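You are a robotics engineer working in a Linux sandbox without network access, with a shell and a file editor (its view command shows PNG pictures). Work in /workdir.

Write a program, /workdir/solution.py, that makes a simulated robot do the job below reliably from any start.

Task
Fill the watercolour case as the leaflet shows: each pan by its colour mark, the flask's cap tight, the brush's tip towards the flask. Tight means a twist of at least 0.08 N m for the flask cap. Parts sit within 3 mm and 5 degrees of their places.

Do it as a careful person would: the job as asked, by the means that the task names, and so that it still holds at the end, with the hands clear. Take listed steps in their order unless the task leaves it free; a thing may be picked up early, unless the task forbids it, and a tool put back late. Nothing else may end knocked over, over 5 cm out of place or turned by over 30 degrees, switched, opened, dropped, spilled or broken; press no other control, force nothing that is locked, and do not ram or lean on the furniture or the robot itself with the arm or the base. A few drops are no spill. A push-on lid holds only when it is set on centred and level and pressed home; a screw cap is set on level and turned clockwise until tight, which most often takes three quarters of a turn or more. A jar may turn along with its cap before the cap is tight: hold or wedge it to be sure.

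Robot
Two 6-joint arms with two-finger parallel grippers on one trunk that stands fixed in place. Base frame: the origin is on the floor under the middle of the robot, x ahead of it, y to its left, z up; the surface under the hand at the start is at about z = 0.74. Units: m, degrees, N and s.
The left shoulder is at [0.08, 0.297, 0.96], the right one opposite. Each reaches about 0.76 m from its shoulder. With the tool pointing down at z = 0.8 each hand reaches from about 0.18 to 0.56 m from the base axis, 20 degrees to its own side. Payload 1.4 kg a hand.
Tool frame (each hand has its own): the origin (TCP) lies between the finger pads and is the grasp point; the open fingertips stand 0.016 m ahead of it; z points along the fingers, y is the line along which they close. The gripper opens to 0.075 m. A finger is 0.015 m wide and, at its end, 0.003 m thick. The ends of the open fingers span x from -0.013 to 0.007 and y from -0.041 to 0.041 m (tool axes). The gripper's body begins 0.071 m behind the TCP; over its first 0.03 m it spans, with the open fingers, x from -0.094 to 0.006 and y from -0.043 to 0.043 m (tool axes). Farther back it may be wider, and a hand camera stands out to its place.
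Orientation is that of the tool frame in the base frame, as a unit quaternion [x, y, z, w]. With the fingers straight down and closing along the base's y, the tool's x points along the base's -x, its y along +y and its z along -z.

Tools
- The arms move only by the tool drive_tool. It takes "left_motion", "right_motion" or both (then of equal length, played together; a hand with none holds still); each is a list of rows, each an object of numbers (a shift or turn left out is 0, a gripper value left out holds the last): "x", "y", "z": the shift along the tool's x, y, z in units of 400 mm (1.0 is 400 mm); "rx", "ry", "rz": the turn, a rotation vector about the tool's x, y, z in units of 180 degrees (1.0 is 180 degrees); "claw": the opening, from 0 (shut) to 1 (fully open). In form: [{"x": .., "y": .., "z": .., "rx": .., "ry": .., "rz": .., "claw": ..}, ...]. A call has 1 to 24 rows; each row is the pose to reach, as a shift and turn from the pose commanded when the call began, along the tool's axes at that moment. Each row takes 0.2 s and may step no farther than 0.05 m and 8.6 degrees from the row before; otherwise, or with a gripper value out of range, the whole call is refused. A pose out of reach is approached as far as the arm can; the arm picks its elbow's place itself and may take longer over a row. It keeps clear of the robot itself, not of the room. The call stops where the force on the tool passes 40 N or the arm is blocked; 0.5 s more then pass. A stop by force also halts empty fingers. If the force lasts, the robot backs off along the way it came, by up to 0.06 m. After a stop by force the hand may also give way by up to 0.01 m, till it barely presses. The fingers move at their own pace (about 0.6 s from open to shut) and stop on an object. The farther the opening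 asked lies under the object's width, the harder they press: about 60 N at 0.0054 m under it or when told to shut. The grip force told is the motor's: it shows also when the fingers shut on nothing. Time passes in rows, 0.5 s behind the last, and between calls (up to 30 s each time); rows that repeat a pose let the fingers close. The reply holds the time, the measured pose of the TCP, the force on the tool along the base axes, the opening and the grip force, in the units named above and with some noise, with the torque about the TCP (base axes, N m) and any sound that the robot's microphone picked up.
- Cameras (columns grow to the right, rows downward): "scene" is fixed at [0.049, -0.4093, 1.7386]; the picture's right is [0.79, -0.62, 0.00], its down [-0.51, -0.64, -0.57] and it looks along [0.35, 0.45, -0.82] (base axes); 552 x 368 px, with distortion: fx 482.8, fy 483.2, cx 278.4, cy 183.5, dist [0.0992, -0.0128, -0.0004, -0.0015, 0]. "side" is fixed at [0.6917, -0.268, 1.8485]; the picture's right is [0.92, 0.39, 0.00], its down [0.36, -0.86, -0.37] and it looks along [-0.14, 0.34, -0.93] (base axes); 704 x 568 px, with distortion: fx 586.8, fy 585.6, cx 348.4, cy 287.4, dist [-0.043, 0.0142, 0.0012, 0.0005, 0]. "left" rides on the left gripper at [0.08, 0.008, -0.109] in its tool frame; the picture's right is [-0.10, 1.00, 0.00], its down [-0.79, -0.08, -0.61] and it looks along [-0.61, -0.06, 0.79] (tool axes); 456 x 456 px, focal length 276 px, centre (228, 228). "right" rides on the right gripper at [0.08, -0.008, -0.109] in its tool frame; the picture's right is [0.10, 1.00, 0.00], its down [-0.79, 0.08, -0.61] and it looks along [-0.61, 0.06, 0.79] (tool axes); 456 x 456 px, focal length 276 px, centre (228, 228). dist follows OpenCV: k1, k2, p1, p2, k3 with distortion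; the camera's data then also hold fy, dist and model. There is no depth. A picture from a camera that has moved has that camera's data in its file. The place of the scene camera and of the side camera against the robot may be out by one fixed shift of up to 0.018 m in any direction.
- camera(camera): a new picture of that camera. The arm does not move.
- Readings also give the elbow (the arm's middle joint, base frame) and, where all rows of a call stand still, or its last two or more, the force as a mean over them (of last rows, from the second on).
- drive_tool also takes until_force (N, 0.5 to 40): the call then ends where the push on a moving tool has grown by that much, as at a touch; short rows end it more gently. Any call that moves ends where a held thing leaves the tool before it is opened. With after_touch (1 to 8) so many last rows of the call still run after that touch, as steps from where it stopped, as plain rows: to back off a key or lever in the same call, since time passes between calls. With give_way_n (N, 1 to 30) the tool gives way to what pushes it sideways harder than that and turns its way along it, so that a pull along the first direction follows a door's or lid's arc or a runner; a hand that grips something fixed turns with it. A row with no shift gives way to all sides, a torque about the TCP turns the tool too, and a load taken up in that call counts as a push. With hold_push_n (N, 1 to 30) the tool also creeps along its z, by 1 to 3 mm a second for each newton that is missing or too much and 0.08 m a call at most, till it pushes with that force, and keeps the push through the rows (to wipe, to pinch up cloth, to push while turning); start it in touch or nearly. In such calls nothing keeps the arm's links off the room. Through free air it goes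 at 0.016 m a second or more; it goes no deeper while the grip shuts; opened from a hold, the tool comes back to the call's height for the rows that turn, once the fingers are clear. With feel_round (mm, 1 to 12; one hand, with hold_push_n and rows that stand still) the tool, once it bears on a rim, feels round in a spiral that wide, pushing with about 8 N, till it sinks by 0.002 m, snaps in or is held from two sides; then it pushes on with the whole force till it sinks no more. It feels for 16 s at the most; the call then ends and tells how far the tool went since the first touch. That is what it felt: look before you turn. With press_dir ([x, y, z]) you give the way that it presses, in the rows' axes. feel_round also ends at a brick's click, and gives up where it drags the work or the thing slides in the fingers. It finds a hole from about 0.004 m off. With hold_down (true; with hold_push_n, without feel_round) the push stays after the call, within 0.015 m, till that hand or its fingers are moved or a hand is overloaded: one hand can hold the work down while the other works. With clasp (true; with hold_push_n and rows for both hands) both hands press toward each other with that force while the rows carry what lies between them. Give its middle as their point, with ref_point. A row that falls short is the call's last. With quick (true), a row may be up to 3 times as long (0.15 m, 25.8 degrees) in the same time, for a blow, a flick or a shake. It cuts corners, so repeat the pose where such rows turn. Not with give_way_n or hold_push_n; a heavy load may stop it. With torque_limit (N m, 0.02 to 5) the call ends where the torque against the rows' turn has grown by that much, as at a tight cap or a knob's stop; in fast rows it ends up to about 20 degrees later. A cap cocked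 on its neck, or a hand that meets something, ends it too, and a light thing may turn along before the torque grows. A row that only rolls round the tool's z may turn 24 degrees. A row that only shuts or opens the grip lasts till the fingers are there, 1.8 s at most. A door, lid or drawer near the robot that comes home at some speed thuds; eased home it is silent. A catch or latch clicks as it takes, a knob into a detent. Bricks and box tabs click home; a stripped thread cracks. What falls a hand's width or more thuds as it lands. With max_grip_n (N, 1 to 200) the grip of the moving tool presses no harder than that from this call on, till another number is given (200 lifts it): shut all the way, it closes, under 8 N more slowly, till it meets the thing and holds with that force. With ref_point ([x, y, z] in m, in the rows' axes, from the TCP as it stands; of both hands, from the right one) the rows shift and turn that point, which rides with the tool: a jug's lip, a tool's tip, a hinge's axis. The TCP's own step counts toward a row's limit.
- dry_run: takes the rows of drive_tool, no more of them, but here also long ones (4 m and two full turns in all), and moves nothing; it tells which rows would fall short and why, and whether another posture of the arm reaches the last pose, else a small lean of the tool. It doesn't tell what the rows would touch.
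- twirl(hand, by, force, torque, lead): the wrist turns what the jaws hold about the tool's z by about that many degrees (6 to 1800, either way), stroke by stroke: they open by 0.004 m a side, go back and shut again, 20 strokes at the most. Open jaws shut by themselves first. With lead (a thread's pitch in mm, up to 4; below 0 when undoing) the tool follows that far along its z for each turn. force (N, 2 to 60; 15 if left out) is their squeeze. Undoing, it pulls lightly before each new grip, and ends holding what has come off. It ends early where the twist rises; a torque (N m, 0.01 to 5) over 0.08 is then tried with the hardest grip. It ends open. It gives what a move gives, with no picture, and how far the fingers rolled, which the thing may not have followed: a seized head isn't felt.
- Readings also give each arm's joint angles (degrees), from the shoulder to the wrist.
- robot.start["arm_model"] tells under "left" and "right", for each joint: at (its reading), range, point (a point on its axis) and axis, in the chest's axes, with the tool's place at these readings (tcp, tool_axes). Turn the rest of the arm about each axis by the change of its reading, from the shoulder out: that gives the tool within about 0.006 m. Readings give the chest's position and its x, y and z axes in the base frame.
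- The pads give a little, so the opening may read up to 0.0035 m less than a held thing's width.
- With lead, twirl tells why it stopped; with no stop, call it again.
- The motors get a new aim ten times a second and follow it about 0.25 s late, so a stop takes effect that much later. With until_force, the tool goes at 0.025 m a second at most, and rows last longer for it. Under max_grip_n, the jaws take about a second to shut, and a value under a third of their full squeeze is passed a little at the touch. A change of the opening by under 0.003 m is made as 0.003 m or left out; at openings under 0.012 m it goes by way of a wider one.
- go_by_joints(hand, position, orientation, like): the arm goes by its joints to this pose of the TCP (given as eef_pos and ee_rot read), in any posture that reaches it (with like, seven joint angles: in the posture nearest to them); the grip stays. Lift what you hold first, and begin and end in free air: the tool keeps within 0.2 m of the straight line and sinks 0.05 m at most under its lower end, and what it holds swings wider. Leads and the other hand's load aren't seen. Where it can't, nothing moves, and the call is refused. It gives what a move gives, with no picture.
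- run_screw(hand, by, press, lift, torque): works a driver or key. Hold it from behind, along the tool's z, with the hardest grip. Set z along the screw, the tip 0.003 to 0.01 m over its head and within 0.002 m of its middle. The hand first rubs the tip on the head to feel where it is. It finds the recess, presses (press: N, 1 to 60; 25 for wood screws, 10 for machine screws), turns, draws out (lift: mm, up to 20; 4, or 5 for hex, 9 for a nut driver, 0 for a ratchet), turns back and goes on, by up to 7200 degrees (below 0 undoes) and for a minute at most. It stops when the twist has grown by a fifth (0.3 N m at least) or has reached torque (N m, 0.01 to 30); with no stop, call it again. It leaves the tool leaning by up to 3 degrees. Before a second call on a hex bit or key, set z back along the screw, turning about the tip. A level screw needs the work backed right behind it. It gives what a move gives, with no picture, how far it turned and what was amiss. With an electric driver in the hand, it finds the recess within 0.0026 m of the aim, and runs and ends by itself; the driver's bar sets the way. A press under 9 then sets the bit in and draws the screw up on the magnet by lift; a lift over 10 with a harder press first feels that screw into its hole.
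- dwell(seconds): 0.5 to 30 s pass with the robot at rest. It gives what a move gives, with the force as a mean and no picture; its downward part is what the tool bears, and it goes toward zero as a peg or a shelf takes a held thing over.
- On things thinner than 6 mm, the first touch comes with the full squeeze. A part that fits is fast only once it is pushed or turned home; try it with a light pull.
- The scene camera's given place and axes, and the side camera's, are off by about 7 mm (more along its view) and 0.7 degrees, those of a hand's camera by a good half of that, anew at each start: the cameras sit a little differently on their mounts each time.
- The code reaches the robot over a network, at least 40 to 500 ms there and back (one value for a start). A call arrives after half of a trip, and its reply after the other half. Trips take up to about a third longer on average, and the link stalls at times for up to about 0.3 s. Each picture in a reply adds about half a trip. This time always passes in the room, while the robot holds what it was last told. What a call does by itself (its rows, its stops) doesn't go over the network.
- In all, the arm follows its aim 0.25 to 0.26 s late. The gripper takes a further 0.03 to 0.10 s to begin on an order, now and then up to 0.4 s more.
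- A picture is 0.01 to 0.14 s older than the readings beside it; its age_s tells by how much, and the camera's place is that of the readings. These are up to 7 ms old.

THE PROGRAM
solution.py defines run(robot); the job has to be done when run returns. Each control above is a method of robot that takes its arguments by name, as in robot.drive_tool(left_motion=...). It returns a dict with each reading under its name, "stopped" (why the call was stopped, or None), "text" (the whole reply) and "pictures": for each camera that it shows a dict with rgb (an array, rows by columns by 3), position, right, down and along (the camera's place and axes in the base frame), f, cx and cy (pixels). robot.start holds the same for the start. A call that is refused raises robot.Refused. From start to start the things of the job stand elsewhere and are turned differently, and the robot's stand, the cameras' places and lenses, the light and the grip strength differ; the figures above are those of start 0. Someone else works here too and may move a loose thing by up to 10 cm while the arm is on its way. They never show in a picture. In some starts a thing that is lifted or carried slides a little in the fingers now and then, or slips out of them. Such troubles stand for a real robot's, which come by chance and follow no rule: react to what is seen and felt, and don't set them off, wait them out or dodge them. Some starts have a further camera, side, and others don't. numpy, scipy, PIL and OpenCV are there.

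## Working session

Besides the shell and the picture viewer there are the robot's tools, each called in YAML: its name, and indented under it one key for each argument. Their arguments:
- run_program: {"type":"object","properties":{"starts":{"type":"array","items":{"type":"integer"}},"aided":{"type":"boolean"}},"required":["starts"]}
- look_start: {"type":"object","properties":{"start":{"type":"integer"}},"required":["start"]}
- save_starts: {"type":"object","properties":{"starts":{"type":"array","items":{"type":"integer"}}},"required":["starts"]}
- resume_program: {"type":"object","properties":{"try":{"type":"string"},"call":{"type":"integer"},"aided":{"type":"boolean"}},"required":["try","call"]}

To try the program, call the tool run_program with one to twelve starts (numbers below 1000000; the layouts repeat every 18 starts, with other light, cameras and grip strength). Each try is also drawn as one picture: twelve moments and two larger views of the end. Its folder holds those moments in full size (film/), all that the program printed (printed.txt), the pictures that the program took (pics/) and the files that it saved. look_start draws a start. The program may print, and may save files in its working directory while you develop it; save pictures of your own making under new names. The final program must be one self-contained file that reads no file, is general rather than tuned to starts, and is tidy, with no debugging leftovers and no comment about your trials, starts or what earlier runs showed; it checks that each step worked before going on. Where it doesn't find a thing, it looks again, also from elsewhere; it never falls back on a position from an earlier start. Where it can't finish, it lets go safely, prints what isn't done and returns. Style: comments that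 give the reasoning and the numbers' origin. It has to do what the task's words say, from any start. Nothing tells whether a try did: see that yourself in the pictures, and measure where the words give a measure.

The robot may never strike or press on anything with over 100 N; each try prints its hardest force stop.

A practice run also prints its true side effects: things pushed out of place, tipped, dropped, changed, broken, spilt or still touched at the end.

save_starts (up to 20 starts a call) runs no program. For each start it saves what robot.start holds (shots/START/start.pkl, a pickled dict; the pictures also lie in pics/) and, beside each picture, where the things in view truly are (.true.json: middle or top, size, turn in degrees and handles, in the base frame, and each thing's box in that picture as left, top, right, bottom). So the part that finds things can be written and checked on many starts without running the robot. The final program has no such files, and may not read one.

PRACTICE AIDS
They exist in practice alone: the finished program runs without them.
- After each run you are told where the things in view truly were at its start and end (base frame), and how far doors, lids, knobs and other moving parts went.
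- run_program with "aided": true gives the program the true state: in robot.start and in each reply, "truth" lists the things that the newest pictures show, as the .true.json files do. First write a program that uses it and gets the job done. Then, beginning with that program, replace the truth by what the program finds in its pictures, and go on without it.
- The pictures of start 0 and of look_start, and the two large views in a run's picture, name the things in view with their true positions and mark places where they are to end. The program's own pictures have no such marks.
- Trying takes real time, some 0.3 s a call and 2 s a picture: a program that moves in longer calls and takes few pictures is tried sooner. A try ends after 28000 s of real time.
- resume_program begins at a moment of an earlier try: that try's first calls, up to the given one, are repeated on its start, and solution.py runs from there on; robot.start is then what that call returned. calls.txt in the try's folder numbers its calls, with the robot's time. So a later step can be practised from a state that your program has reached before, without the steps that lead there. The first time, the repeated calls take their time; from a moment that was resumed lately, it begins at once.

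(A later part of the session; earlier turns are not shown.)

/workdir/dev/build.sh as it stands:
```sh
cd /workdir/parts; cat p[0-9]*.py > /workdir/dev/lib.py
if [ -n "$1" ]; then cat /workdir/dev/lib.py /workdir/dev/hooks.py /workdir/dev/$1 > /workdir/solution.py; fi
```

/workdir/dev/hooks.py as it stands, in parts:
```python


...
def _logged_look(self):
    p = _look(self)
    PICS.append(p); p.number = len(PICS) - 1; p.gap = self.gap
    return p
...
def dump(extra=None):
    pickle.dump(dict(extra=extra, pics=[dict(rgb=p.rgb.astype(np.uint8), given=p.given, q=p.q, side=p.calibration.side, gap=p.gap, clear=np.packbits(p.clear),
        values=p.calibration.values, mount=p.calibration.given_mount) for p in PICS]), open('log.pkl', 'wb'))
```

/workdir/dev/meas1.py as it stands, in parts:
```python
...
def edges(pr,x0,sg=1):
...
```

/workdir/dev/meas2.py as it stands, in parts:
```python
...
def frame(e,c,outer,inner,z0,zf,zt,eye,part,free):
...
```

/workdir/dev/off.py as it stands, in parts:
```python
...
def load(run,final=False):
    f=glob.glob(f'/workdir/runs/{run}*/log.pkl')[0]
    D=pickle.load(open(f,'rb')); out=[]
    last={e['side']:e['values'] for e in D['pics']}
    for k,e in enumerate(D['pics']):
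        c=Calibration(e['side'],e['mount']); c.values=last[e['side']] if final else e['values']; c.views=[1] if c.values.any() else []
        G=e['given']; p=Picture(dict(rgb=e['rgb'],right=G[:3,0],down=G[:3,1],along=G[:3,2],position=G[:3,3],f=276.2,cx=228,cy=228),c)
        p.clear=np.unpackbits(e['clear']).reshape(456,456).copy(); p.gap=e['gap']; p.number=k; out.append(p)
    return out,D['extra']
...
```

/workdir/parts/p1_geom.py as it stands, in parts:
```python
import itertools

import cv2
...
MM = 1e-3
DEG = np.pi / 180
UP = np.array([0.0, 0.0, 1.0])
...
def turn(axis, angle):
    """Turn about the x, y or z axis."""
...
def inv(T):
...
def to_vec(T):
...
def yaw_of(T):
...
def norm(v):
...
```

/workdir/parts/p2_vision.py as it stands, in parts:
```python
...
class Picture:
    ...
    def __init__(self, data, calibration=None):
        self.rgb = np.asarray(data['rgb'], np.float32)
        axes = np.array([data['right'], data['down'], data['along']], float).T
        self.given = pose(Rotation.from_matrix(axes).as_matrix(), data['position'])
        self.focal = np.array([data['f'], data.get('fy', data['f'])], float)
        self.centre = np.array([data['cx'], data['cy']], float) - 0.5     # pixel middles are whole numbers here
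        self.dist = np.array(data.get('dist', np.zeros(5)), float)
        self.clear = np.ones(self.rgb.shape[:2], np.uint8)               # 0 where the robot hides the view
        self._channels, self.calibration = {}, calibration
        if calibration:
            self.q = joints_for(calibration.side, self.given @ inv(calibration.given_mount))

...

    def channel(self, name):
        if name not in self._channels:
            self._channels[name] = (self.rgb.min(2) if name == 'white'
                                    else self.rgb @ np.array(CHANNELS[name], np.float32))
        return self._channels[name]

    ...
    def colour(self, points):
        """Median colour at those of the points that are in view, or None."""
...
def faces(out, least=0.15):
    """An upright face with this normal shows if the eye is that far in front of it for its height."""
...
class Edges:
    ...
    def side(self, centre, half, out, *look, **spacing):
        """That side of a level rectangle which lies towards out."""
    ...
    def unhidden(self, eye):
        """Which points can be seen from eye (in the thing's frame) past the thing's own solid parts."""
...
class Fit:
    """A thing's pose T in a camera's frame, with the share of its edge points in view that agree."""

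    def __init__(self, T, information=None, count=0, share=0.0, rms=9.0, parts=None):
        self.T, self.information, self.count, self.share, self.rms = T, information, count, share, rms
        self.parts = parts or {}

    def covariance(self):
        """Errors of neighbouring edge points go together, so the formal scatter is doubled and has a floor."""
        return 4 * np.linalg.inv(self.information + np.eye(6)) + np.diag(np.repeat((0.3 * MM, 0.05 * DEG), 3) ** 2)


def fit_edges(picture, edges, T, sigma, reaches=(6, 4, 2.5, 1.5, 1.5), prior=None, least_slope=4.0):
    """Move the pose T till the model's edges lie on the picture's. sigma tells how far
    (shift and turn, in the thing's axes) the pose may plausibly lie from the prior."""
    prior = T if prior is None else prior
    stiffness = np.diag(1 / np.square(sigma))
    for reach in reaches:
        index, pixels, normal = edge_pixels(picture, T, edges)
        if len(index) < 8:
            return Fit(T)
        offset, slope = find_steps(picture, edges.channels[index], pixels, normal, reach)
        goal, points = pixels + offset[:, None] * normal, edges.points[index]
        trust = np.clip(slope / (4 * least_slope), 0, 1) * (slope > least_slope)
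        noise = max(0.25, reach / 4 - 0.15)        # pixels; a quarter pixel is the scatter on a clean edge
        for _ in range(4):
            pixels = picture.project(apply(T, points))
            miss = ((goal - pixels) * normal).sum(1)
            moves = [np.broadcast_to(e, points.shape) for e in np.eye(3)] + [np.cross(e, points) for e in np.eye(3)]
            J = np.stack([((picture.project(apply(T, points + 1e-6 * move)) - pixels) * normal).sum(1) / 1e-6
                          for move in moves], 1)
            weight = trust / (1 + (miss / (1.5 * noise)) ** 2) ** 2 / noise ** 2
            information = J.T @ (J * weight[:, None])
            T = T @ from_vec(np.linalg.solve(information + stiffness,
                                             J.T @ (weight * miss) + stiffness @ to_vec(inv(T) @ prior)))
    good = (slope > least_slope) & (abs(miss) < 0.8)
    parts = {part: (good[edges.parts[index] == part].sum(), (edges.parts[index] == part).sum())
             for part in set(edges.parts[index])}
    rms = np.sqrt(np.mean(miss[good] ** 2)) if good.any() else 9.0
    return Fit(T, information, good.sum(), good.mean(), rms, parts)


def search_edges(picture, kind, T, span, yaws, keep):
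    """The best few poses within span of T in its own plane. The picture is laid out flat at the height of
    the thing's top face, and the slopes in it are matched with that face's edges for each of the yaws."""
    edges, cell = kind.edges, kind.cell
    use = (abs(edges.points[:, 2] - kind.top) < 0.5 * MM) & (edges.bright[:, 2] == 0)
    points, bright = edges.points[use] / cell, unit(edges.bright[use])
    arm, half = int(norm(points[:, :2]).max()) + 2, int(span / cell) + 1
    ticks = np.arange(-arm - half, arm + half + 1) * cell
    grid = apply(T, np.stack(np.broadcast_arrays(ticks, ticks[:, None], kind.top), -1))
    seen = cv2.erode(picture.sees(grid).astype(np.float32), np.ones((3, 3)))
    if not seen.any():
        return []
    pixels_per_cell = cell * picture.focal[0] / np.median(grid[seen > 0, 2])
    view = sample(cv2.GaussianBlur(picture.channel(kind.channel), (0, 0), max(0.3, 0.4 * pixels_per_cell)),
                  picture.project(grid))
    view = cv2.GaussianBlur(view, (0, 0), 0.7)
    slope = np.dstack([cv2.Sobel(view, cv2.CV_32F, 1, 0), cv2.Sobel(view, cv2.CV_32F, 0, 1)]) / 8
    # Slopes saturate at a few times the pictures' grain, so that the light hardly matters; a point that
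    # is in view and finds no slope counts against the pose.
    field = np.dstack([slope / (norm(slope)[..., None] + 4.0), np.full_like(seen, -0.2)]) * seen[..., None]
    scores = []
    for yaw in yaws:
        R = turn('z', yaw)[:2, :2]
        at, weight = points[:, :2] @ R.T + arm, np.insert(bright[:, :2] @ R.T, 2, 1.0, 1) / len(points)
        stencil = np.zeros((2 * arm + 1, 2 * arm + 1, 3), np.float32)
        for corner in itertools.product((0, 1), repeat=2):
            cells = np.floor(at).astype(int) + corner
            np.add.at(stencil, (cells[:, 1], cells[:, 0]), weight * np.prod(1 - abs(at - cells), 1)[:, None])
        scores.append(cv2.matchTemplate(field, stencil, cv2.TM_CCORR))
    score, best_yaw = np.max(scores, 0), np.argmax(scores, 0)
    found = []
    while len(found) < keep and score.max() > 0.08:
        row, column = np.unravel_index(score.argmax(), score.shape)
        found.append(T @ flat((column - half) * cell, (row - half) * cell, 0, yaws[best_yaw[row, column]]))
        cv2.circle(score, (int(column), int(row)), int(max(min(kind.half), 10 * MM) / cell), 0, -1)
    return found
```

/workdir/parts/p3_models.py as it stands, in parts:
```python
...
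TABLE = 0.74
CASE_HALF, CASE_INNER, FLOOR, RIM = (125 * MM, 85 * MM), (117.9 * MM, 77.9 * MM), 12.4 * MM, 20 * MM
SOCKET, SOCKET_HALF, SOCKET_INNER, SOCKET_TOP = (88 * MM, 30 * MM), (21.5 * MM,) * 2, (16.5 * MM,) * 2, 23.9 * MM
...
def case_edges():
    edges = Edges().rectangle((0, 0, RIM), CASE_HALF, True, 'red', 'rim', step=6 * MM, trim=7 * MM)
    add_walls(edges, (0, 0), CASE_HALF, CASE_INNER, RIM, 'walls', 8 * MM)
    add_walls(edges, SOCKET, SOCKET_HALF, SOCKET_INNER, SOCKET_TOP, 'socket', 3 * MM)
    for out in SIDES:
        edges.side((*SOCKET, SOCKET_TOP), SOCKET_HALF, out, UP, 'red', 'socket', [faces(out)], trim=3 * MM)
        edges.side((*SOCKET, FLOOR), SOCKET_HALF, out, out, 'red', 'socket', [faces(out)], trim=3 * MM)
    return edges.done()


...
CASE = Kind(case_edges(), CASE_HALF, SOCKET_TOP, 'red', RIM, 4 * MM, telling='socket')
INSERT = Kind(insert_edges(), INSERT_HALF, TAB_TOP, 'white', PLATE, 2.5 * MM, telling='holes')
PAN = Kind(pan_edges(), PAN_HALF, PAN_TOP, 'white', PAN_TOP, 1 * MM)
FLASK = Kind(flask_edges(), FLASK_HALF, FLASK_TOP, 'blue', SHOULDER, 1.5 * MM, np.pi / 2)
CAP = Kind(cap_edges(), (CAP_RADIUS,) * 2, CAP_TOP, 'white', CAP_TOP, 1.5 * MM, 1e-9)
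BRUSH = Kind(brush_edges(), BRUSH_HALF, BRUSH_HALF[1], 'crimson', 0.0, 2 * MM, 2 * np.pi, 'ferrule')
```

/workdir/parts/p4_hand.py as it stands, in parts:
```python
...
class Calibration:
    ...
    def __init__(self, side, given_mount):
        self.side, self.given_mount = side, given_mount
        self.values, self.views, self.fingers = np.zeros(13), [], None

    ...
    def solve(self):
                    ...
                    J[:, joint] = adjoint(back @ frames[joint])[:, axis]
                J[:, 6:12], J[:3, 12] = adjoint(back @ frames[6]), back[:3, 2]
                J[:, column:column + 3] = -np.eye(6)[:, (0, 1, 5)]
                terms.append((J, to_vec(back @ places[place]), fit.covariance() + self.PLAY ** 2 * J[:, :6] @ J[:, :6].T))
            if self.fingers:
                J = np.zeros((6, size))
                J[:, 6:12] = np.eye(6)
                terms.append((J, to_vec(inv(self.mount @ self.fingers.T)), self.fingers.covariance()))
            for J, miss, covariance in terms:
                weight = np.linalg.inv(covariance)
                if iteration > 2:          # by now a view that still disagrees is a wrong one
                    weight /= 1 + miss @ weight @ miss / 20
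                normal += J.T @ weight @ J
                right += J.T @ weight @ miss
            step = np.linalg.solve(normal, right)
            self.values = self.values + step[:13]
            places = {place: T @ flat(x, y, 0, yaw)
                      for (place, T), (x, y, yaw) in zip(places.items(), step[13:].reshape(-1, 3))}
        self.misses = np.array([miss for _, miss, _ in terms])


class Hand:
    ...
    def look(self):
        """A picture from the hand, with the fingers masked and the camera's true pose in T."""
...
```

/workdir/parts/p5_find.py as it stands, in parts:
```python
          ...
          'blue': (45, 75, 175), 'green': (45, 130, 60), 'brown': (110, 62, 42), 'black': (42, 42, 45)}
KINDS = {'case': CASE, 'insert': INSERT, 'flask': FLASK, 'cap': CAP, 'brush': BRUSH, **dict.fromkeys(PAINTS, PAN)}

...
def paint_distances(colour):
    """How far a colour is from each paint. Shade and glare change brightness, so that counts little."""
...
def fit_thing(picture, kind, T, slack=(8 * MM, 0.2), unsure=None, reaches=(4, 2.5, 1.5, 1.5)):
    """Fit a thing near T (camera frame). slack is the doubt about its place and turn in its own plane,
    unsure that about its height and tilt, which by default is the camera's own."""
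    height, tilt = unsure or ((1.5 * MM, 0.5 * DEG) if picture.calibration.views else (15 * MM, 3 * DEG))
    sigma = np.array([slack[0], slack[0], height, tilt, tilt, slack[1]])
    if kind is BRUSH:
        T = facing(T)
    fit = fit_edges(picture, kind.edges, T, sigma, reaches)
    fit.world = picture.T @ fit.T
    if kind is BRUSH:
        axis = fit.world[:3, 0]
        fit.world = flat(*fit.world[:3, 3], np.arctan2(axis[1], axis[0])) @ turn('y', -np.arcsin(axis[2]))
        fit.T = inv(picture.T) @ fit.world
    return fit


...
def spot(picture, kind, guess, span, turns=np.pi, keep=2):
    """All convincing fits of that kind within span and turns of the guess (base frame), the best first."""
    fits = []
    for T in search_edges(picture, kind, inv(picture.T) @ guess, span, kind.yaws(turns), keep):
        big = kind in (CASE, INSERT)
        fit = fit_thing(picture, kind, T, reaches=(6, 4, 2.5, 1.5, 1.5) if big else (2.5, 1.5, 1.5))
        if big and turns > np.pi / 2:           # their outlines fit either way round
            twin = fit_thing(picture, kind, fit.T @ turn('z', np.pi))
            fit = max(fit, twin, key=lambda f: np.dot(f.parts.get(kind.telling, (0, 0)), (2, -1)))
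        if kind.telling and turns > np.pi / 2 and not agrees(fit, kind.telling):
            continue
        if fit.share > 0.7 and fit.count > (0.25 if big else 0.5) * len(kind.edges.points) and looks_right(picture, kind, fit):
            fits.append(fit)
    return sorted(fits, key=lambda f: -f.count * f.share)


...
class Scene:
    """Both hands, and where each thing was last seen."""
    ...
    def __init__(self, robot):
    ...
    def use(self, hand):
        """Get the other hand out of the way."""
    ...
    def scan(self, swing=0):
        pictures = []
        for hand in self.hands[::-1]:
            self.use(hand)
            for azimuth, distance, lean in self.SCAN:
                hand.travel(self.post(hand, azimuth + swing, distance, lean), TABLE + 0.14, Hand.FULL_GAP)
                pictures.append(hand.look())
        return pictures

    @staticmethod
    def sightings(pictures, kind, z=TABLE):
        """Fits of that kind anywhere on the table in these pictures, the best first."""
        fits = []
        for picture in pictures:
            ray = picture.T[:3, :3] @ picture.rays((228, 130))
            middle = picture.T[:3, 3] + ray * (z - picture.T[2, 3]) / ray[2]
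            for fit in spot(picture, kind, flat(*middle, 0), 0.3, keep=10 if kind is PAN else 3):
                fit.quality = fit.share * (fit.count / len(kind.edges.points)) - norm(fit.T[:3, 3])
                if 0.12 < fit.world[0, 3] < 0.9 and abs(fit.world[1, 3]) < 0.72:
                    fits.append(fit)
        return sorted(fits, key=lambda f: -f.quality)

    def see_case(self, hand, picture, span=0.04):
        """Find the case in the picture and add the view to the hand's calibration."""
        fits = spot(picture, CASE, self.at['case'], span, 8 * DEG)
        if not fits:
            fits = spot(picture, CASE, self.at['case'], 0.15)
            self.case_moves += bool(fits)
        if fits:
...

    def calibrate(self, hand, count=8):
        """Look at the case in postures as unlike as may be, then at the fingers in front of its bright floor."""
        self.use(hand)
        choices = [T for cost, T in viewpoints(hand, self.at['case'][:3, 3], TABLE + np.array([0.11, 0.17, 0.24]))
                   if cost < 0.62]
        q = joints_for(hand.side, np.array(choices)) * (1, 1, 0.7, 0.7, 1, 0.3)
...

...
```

```bash
cd /workdir; python - <<'E'
def sub(f,*pairs):
    s=open(f).read()
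    for a,b in zip(pairs[::2],pairs[1::2]):
        assert a in s,(f,a); s=s.replace(a,b)
    open(f,'w').write(s)
open('dev/ed.py','w').write('''def sub(f,*pairs):
    f=f if f.startswith('/') else '/workdir/parts/'+f
    s=open(f).read()
    for a,b in zip(pairs[::2],pairs[1::2]):
        assert a in s,(f,a); s=s.replace(a,b)
    open(f,'w').write(s)
def cut(f,a,b,new):
    f=f if f.startswith('/') else '/workdir/parts/'+f
    s=open(f).read(); i=s.index(a); j=s.index(b,i) if b else len(s)
    open(f,'w').write(s[:i]+new+s[j:])
''')
import sys; sys.path.insert(0,'dev')
from ed import *
cut('p2_vision.py',"    field = np.dstack([slope","    score, best_yaw",'''    field = np.dstack([slope / (norm(slope)[..., None] + 4.0), np.full_like(seen, -0.2)]) * seen[..., None]
    size = cv2.getOptimalDFTSize(len(ticks))
    spectra = [cv2.dft(np.pad(layer, (0, size - len(ticks)))) for layer in cv2.split(field)]
    scores = []
    for yaw in yaws:
        R = turn('z', yaw)[:2, :2]
        at, weight = points[:, :2] @ R.T + arm, np.insert(bright[:, :2] @ R.T, 2, 1.0, 1) / len(points)
        stencil = np.zeros((3, size, size), np.float32)
        for corner in itertools.product((0, 1), repeat=2):
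            cells = np.floor(at).astype(int) + corner
            np.add.at(stencil, (slice(None), cells[:, 1], cells[:, 0]), weight.T * np.prod(1 - abs(at - cells), 1))
        product = sum(cv2.mulSpectrums(a, cv2.dft(b), 0, conjB=True) for a, b in zip(spectra, stencil))
        scores.append(cv2.idft(product, flags=cv2.DFT_SCALE | cv2.DFT_REAL_OUTPUT)[:2 * half + 1, :2 * half + 1].copy())
''')
sub('p2_vision.py',"int(max(min(kind.half), 10 * MM) / cell), 0, -1)","int(10 * MM / cell), 0, -1)",
'''        self.rgb = np.asarray(data['rgb'], np.float32)
''','''        self.raw = np.asarray(data['rgb'])
''',"self.rgb.shape[:2]","self.raw.shape[:2]",
'''    def channel(self, name):''','''    @functools.cached_property
    def rgb(self):
        """Freed of the camera's own brightness and colour cast."""
        return (self.raw * self.calibration.gain).astype(np.float32)

    def channel(self, name):''',
'''    def __init__(self, T, information=None, count=0, share=0.0, rms=9.0, parts=None):
        self.T, self.information, self.count, self.share, self.rms = T, information, count, share, rms
        self.parts = parts or {}
''','''    def __init__(self, T, information=np.zeros((6, 6)), good=(), parts=(), possible=1):
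        self.T, self.information = T, information
        self.count = int(np.sum(good))
        self.share, self.whole = self.count / max(len(good), 1), self.count / possible
        self.parts = {part: (good[parts == part].sum(), (parts == part).sum()) for part in set(parts)}
''','''    """A thing's pose T in a camera's frame, with the share of its edge points in view that agree."""''',
'''    """A thing's pose T in a camera's frame. count edge points agree with it: that is share of those in
    view, and whole of those that face the camera."""''')
cut('p2_vision.py',"    parts = {part: (good[edges","\n\ndef search_edges",'''    return Fit(T, information, good, edges.parts[index], max(edges.unhidden(inv(T)[:3, 3]).sum(), len(index)))
''')
sub('p1_geom.py',"import itertools\n","import functools\nimport itertools\n")
sub('p3_models.py','''        edges.side((*SOCKET, SOCKET_TOP)''','''        edges.side((0, 0, 2.7 * MM), CASE_HALF, out, UP, 'red', 'foot', [faces(out)], step=12 * MM, trim=7 * MM)
        edges.side((*SOCKET, SOCKET_TOP)''')
sub('p4_hand.py',"self.values, self.views, self.fingers = np.zeros(13), [], None","self.values, self.gain = np.zeros(13), np.ones(3)\n        self.views, self.fingers, self.anchor = [], None, None",
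'''            for J, miss, covariance in terms:''','''            if self.anchor and self.anchor[0] in places:      # both arms are to agree on where the case is
                column = 13 + 3 * list(places).index(self.anchor[0])
                miss = to_vec(inv(places[self.anchor[0]]) @ self.anchor[1])[[0, 1, 5]]
                terms.append((np.eye(size)[column:column + 3], miss, np.diag([3 * MM, 3 * MM, 0.5 * DEG]) ** 2))
            for J, miss, covariance in terms:''',"        self.misses = np.array([miss for _, miss, _ in terms])\n","        self.misses = np.array([miss for _, miss, _ in terms if len(miss) == 6])\n")
sub('p5_find.py',"    height, tilt = unsure or ((1.5 * MM, 0.5 * DEG) if picture.calibration.views else (15 * MM, 3 * DEG))",
"    height, tilt = unsure or ((1.5 * MM, 0.5 * DEG) if picture.calibration.fingers else (15 * MM, 3 * DEG))",
"fit.count > (0.25 if big else 0.5) * len(kind.edges.points)","fit.whole > (0.25 if big else 0.6)",
"fit.share * (fit.count / len(kind.edges.points))","fit.share * fit.whole",
"spot(picture, CASE, self.at['case'], span, 8 * DEG)","spot(picture, CASE, self.at['case'], span, 8 * DEG, 4)",
'''        pictures = []
        for hand in self.hands[::-1]:
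            self.use(hand)
''','''        """Pictures of the whole table. Most of what they show is its dark grey top, which sets each
        camera's brightness and colour balance."""
        pictures = []
        for hand in self.hands[::-1]:
            self.use(hand)
''','''                pictures.append(hand.look())
''','''                pictures.append(hand.look())
            hand.calibration.gain = TABLE_GREY / np.median([p.raw[:180:4, ::4] for p in pictures[-len(self.SCAN):]], (0, 1, 2))
''',"KINDS = {","TABLE_GREY = 70.0\nKINDS = {",
'''    def calibrate(self, hand, count=8):''','''    def calibrate(self, hand, count=8):''',
"                   if cost < 0.62]","                   if cost < 0.62]")
sub('/workdir/dev/hooks.py',"p.rgb.astype(np.uint8)","p.raw","values=p.calibration.values,","values=p.values, gain=p.calibration.gain, fingers=bool(p.calibration.fingers),","p.gap = self.gap","p.gap = self.gap; p.values = self.calibration.values")
sub('/workdir/dev/off.py',"c.views=[1] if c.values.any() else []","c.fingers=final or bool(e.get('fingers') and c.values.any()); c.gain=e.get('gain',np.ones(3))")
E
sh dev/build.sh; cd dev; cat > t12.py <<'E'
from off import *
for run in ('013_start19','013_start20'):
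  ps,_=load(run,True)
  for sl in (ps[:8],ps[8:16]):
    md=np.median([p.raw[:180:4,::4] for p in sl],(0,1,2)); print('table',md,[int(np.median(p.raw[:180])) for p in sl])
    for p in sl: p.calibration.gain=70/md
  for n,k in (('case',CASE),('insert',INSERT),('pan',PAN),('flask',FLASK),('cap',CAP),('brush',BRUSH)):
    t=time.time(); f=Scene.sightings(ps[:16],k,TABLE+(.017 if k is BRUSH else 0)); print(n,round((time.time()-t),1),len(f))
    if k is PAN: f=sorted(f,key=lambda f:f.paint)
    else: f=f[:4]
    for g in f[::2 if k is PAN else 1]: print('   ',getattr(g,'paint',''),(g.world[:2,3]*1e3).round(),round(yaw_of(g.world)/DEG),f'{g.share:.2f} {g.whole:.2f} {g.quality:.2f}',g.colour.round(),np.sort(paint_distances(g.colour))[:2] if k is PAN else '')
E
python t12.py
```

```text
table [79. 67. 60.] [78, 65, 64, 73, 69, 65, 55, 83]
table [64. 57. 52.] [60, 58, 51, 56, 58, 61, 53, 60]
case 2.1 12
     [502. -48.] -90 1.00 0.77 0.38 [158. 123.  85.] 
     [502. -46.] -90 0.96 0.82 0.35 [191. 156. 110.] 
     [500. -51.] -90 0.95 0.83 0.34 [180. 143. 102.] 
     [500. -51.] -90 0.95 0.83 0.34 [180. 143. 102.] 
insert 2.6 10
     [531. 185.] 88 0.99 0.98 0.55 [193. 192. 185.] 
     [534. 180.] 89 0.94 0.94 0.40 [224. 263. 266.] 
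     [530. 183.] 89 0.95 0.95 0.38 [222. 241. 238.] 
     [534. 180.] 88 1.00 0.62 0.17 [220. 223. 220.] 
pan 5.3 27
    black [418. 285.] 20 1.00 1.00 0.64 [65. 62. 61.] [0.12 0.56]
    black [419. 282.] 20 1.00 1.00 0.56 [52. 49. 48.] [0.09 0.56]
    blue [375.  32.] 66 1.00 1.00 0.61 [ 61.  91. 179.] [0.18 0.69]
    blue [373.  30.] 67 0.92 0.92 0.39 [ 66.  99. 189.] [0.2  0.69]
    brown [333.  87.] -57 1.00 1.00 0.64 [196. 103.  48.] [0.34 0.36]
    brown [ 265. -210.] 54 1.00 1.00 0.61 [121.  89.  76.] [0.31 0.4 ]
    brown [ 265. -205.] 52 1.00 1.00 0.53 [86. 55. 36.] [0.1  0.56]
    brown [ 424. -159.] 0 0.72 0.72 0.07 [179. 145. 103.] [0.33 0.52]
    green [ 352. -129.] 24 1.00 1.00 0.57 [ 73. 152.  80.] [0.21 0.58]
    orange [330.  90.] -58 1.00 1.00 0.59 [198. 105.  44.] [0.29 0.4 ]
    purple [ 359. -391.] -48 1.00 1.00 0.58 [141.  83. 176.] [0.18 0.55]
    red [429. 419.] -52 1.00 1.00 0.61 [189.  62.  60.] [0.25 0.37]
    red [418. 415.] -52 1.00 1.00 0.55 [182.  48.  44.] [0.13 0.49]
    yellow [ 379. -248.] -65 0.98 0.98 0.55 [215. 188.  45.] [0.15 0.41]
flask 1.4 3
     [ 474. -240.] -1 1.00 1.00 0.62 [103. 133. 156.] 
     [ 476. -237.] 0 0.91 0.91 0.37 [122. 154. 174.] 
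     [ 472. -239.] -2 0.98 0.91 0.35 [114. 146. 168.] 
cap 0.6 7
     [ 540. -249.] -2 1.00 1.00 0.59 [192. 193. 189.] 
     [ 535. -249.] -5 1.00 1.00 0.52 [222. 228. 223.] 
     [ 541. -245.] -4 1.00 1.00 0.49 [211. 214. 208.] 
     [ 540. -241.] -2 1.00 1.00 0.48 [202. 201. 193.] 
brush 5.0 4
     [ 611. -279.] -72 0.97 0.97 0.38 [109.  38.  30.] 
     [ 608. -287.] -73 1.00 1.00 0.38 [111.  43.  33.] 
     [ 611. -287.] -73 0.94 0.83 0.35 [134.  65.  60.] 
     [ 606. -285.] -71 1.00 0.82 0.30 [132.  73.  71.] 
table [98. 88. 78.] [67, 81, 81, 101, 94, 84, 75, 95]
table [102.  93.  86.] [102, 87, 91, 95, 96, 97, 87, 84]
case 2.0 7
     [727. -95.] 19 0.95 0.91 0.36 [149. 123.  89.] 
     [727. -95.] 19 0.95 0.91 0.36 [149. 123.  89.] 
     [698. -95.] 19 0.95 0.80 0.32 [172. 143. 100.] 
     [721. -85.] 18 0.74 0.71 0.03 [140. 115.  80.] 
insert 2.5 5
     [742. 277.] -176 1.00 0.99 0.52 [167. 175. 173.] 
     [738. 275.] -176 1.00 1.00 0.47 [174. 191. 193.] 
     [742. 273.] -175 1.00 0.67 0.19 [175. 191. 188.] 
     [702. 272.] 4 0.74 0.74 0.06 [124. 125. 119.] 
pan 4.8 33
    black [471. 134.] -5 0.96 0.96 0.53 [51. 50. 48.] [0.08 0.57]
    black [447. 131.] -5 0.89 0.89 0.36 [66. 64. 63.] [0.12 0.57]
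    black [444. 134.] -5 0.77 0.77 0.13 [61. 60. 59.] [0.11 0.57]
    blue [ 422. -110.] 0 1.00 1.00 0.61 [ 72. 105. 185.] [0.27 0.63]
    blue [ 450. -114.] 0 1.00 1.00 0.55 [ 51.  82. 158.] [0.15 0.71]
    blue [ 446. -110.] 0 1.00 1.00 0.46 [ 48.  79. 146.] [0.18 0.68]
    brown [377.  -0.] 66 1.00 1.00 0.61 [177. 127.  85.] [0.23 0.59]
    brown [374.  -3.] 65 1.00 1.00 0.54 [179. 142. 101.] [0.31 0.52]
    brown [ 421. -277.] 85 0.87 0.87 0.31 [182. 188.  96.] [0.44 0.64]
    brown [548. 130.] -47 0.84 0.84 0.18 [171.  70.  66.] [0.26 0.41]
    brown [552. 128.] -48 0.79 0.79 0.17 [171.  62.  61.] [0.31 0.33]
    brown [372. -10.] 66 0.81 0.74 0.09 [181. 152. 106.] [0.35 0.51]
    green [ 534. -207.] -25 1.00 1.00 0.51 [ 43. 106.  48.] [0.13 0.64]
    green [ 529. -209.] -25 0.96 0.96 0.38 [ 54. 120.  57.] [0.17 0.6 ]
    purple [ 493. -489.] -87 0.92 0.92 0.42 [123.  72. 148.] [0.19 0.51]
    red [576. 124.] -51 0.94 0.94 0.42 [170.  51.  47.] [0.2 0.4]
    yellow [ 424. -281.] 84 1.00 1.00 0.63 [175. 153.  41.] [0.23 0.43]
flask 1.3 5
     [ 646. -282.] 4 0.97 0.97 0.52 [123. 153. 173.] 
     [ 645. -280.] 4 1.00 1.00 0.52 [134. 164. 186.] 
     [ 677. -277.] 4 1.00 1.00 0.41 [ 95. 118. 131.] 
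     [ 637. -280.] 4 0.95 0.95 0.33 [126. 154. 171.] 
cap 0.6 8
     [ 536. -419.] 11 0.98 0.98 0.52 [182. 203. 209.] 
     [ 532. -423.] 14 0.98 0.98 0.52 [182. 203. 215.] 
     [ 527. -421.] 3 1.00 1.00 0.47 [176. 191. 198.] 
     [ 715. -319.] -17 0.94 0.94 0.17 [ 95. 120. 135.] 
brush 4.9 1
     [ 762. -339.] -115 1.00 1.00 0.53 [136.  72.  73.] 
```

```bash
cd /workdir && ls && ls parts dev runs && wc -l parts/*.py && cat parts/p1_geom.py
```

```text
dev
parts
pics
runs
shots
solution.py
start0
dev:
__pycache__
a.py
build.sh
cov.py
drv.py
ed.py
hooks.py
id1.py
id2.py
id3.py
id5.pkl
kin0.py
lay.py
lib.py
m.py
meas1.py
meas2.py
off.py
par.py
simple.py
t1.py
t10.py
t11.py
t12.py
t2.py
t3.py
t4.py
t5.py
t6.py
t7.py
t8.py
t9.py
x1.py

parts:
p1_geom.py
p2_vision.py
p3_models.py
p4_hand.py
p5_find.py

runs:
002_start12
003_start12
004_start12
005_start12
006_start12
007_start1
007_start5
008_start5
009_start5
010_start5
011_start8
012_start8
013_start19
013_start20
  152 parts/p1_geom.py
  260 parts/p2_vision.py
  138 parts/p3_models.py
  164 parts/p4_hand.py
  196 parts/p5_find.py
  910 total
import functools
import itertools

import cv2
import numpy as np
from scipy.optimize import least_squares, linear_sum_assignment
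from scipy.spatial.transform import Rotation

MM = 1e-3
DEG = np.pi / 180
UP = np.array([0.0, 0.0, 1.0])


# ---------------------------------------------------------------- poses (4 x 4 matrices)

def pose(R=None, p=(0, 0, 0)):
    T = np.eye(4)
    if R is not None:
        T[:3, :3] = R
    T[:3, 3] = p
    return T


def shift(x=0.0, y=0.0, z=0.0):
    return pose(None, (x, y, z))


def turn(axis, angle):
    """Turn about the x, y or z axis."""
    i, j = {'x': (1, 2), 'y': (2, 0), 'z': (0, 1)}[axis]
    T = np.eye(4)
    T[i, i] = T[j, j] = np.cos(angle)
    T[j, i] = np.sin(angle)
    T[i, j] = -T[j, i]
    return T


def flat(x, y, z, yaw):
    """Pose of a thing that stands level."""
    return shift(x, y, z) @ turn('z', yaw)


def inv(T):
    return pose(T[:3, :3].T, -T[:3, :3].T @ T[:3, 3])


def apply(T, points):
    return np.asarray(points) @ T[:3, :3].T + T[:3, 3]


def from_vec(v):
    """Pose from a shift and a rotation vector."""
    return pose(cv2.Rodrigues(np.array(v[3:6], float))[0], v[:3])


def to_vec(T):
    return np.r_[T[:3, 3], Rotation.from_matrix(T[:3, :3]).as_rotvec()]


def adjoint(T):
    """Turns a small shift and turn in the axes of the frame T into one in the outer axes."""
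    R = T[:3, :3]
    return np.block([[R, np.cross(T[:3, 3], R.T).T], [np.zeros((3, 3)), R]])


def yaw_of(T):
    return np.arctan2(T[1, 0] - T[0, 1], T[0, 0] + T[1, 1])


def tilt_of(T):
    return np.arccos(np.clip(T[2, 2], -1, 1))


def level(T):
    return flat(*T[:3, 3], yaw_of(T))


def wrap(angle, period=2 * np.pi):
    return (angle + period / 2) % period - period / 2


def norm(v):
    return np.linalg.norm(v, axis=-1)


def unit(v):
    v = np.asarray(v, float)
    return v / np.maximum(norm(v), 1e-12)[..., None]


def between(A, B, share):
    """The pose a share of the way from A to B."""
    return A @ from_vec(share * to_vec(inv(A) @ B))


# ---------------------------------------------------------------- the arms' geometry
# Link sizes and joint ranges are those of robot.start["arm_model"]. The six angles are: azimuth,
# shoulder, elbow, wrist pitch, wrist yaw and roll, with the same sense for both arms.

ARM_BASE = {'left': np.array([0.06, 0.3, 0.96]), 'right': np.array([0.06, -0.3, 0.96])}
SHOULDER_OUT, UPPER_ARM, FOREARM, WRIST_LINK = 0.02, 0.264, (0.245, 0.06), 0.074
TCP_OUT, TCP_AHEAD = 0.044, 0.1663       # the TCP from where the last two axes cross
FINGERS_DOWN = pose(np.diag([-1.0, 1.0, -1.0]))
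JOINT_LOW = np.array([-140, -88, 14, -88, -88, -118]) * DEG    # the elbow is straight at 14 degrees
JOINT_HIGH = np.array([140, 118, 175, 88, 88, 118]) * DEG


def joint_frames(side, q):
    """Frames at the six joints and of the tool."""
    links = [pose(None, ARM_BASE[side]) @ turn('z', q[0]),
             shift(SHOULDER_OUT) @ turn('y', q[1]),
             shift(z=UPPER_ARM) @ turn('y', q[2] - np.pi / 2),
             shift(FOREARM[0], 0, FOREARM[1]) @ turn('y', q[3] - np.pi / 2),
             shift(z=-WRIST_LINK) @ turn('x', q[4]),
             turn('z', q[5]),
             shift(-TCP_OUT, 0, -TCP_AHEAD) @ FINGERS_DOWN]
    return list(itertools.accumulate(links, np.matmul))


def forward(side, q):
    return joint_frames(side, q)[-1]


def joints_for(side, T):
    """Joint angles for one tool pose or a stack of them; beyond the arm's length the elbow comes out straight."""
    x, z = T[..., :3, 0], T[..., :3, 2]
    wrist = T[..., :3, 3] - TCP_OUT * x - TCP_AHEAD * z - ARM_BASE[side]
    azimuth = np.arctan2(wrist[..., 1], wrist[..., 0])
    c, s = np.cos(azimuth), np.sin(azimuth)
    wrist_yaw = np.arcsin(np.clip(c * z[..., 1] - s * z[..., 0], -1, 1))
    pitch = np.arctan2(-(c * z[..., 0] + s * z[..., 1]), -z[..., 2])
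    out = np.hypot(wrist[..., 0], wrist[..., 1]) - SHOULDER_OUT + WRIST_LINK * np.sin(pitch)
    up = wrist[..., 2] + WRIST_LINK * np.cos(pitch)
    forearm = np.hypot(*FOREARM)
    bend = np.arccos(np.clip((out ** 2 + up ** 2 - UPPER_ARM ** 2 - forearm ** 2) / (2 * UPPER_ARM * forearm), -1, 1))
    shoulder = np.arctan2(out, up) - np.arctan2(forearm * np.sin(bend), UPPER_ARM + forearm * np.cos(bend))
    elbow = bend + np.arctan2(FOREARM[1], FOREARM[0])
    ahead = np.stack([c * np.cos(pitch), s * np.cos(pitch), -np.sin(pitch)], -1)
    roll = np.arctan2(-(ahead * T[..., :3, 1]).sum(-1), -(ahead * x).sum(-1))
    return np.stack([azimuth, shoulder, elbow, pitch - shoulder - elbow + np.pi, wrist_yaw, roll], -1)


def joint_margin(side, T):
    """Angle to the nearest joint limit; negative where the pose is out of reach."""
    q = joints_for(side, T)
    return np.minimum(q - JOINT_LOW, JOINT_HIGH - q).min(-1)


def tool_pose(p, heading, lean=0.0, side_lean=0.0):
    """Fingers down with the camera behind them as seen along heading; lean swings the tips ahead."""
    return flat(*p, heading) @ turn('y', -lean) @ turn('x', side_lean) @ FINGERS_DOWN
```

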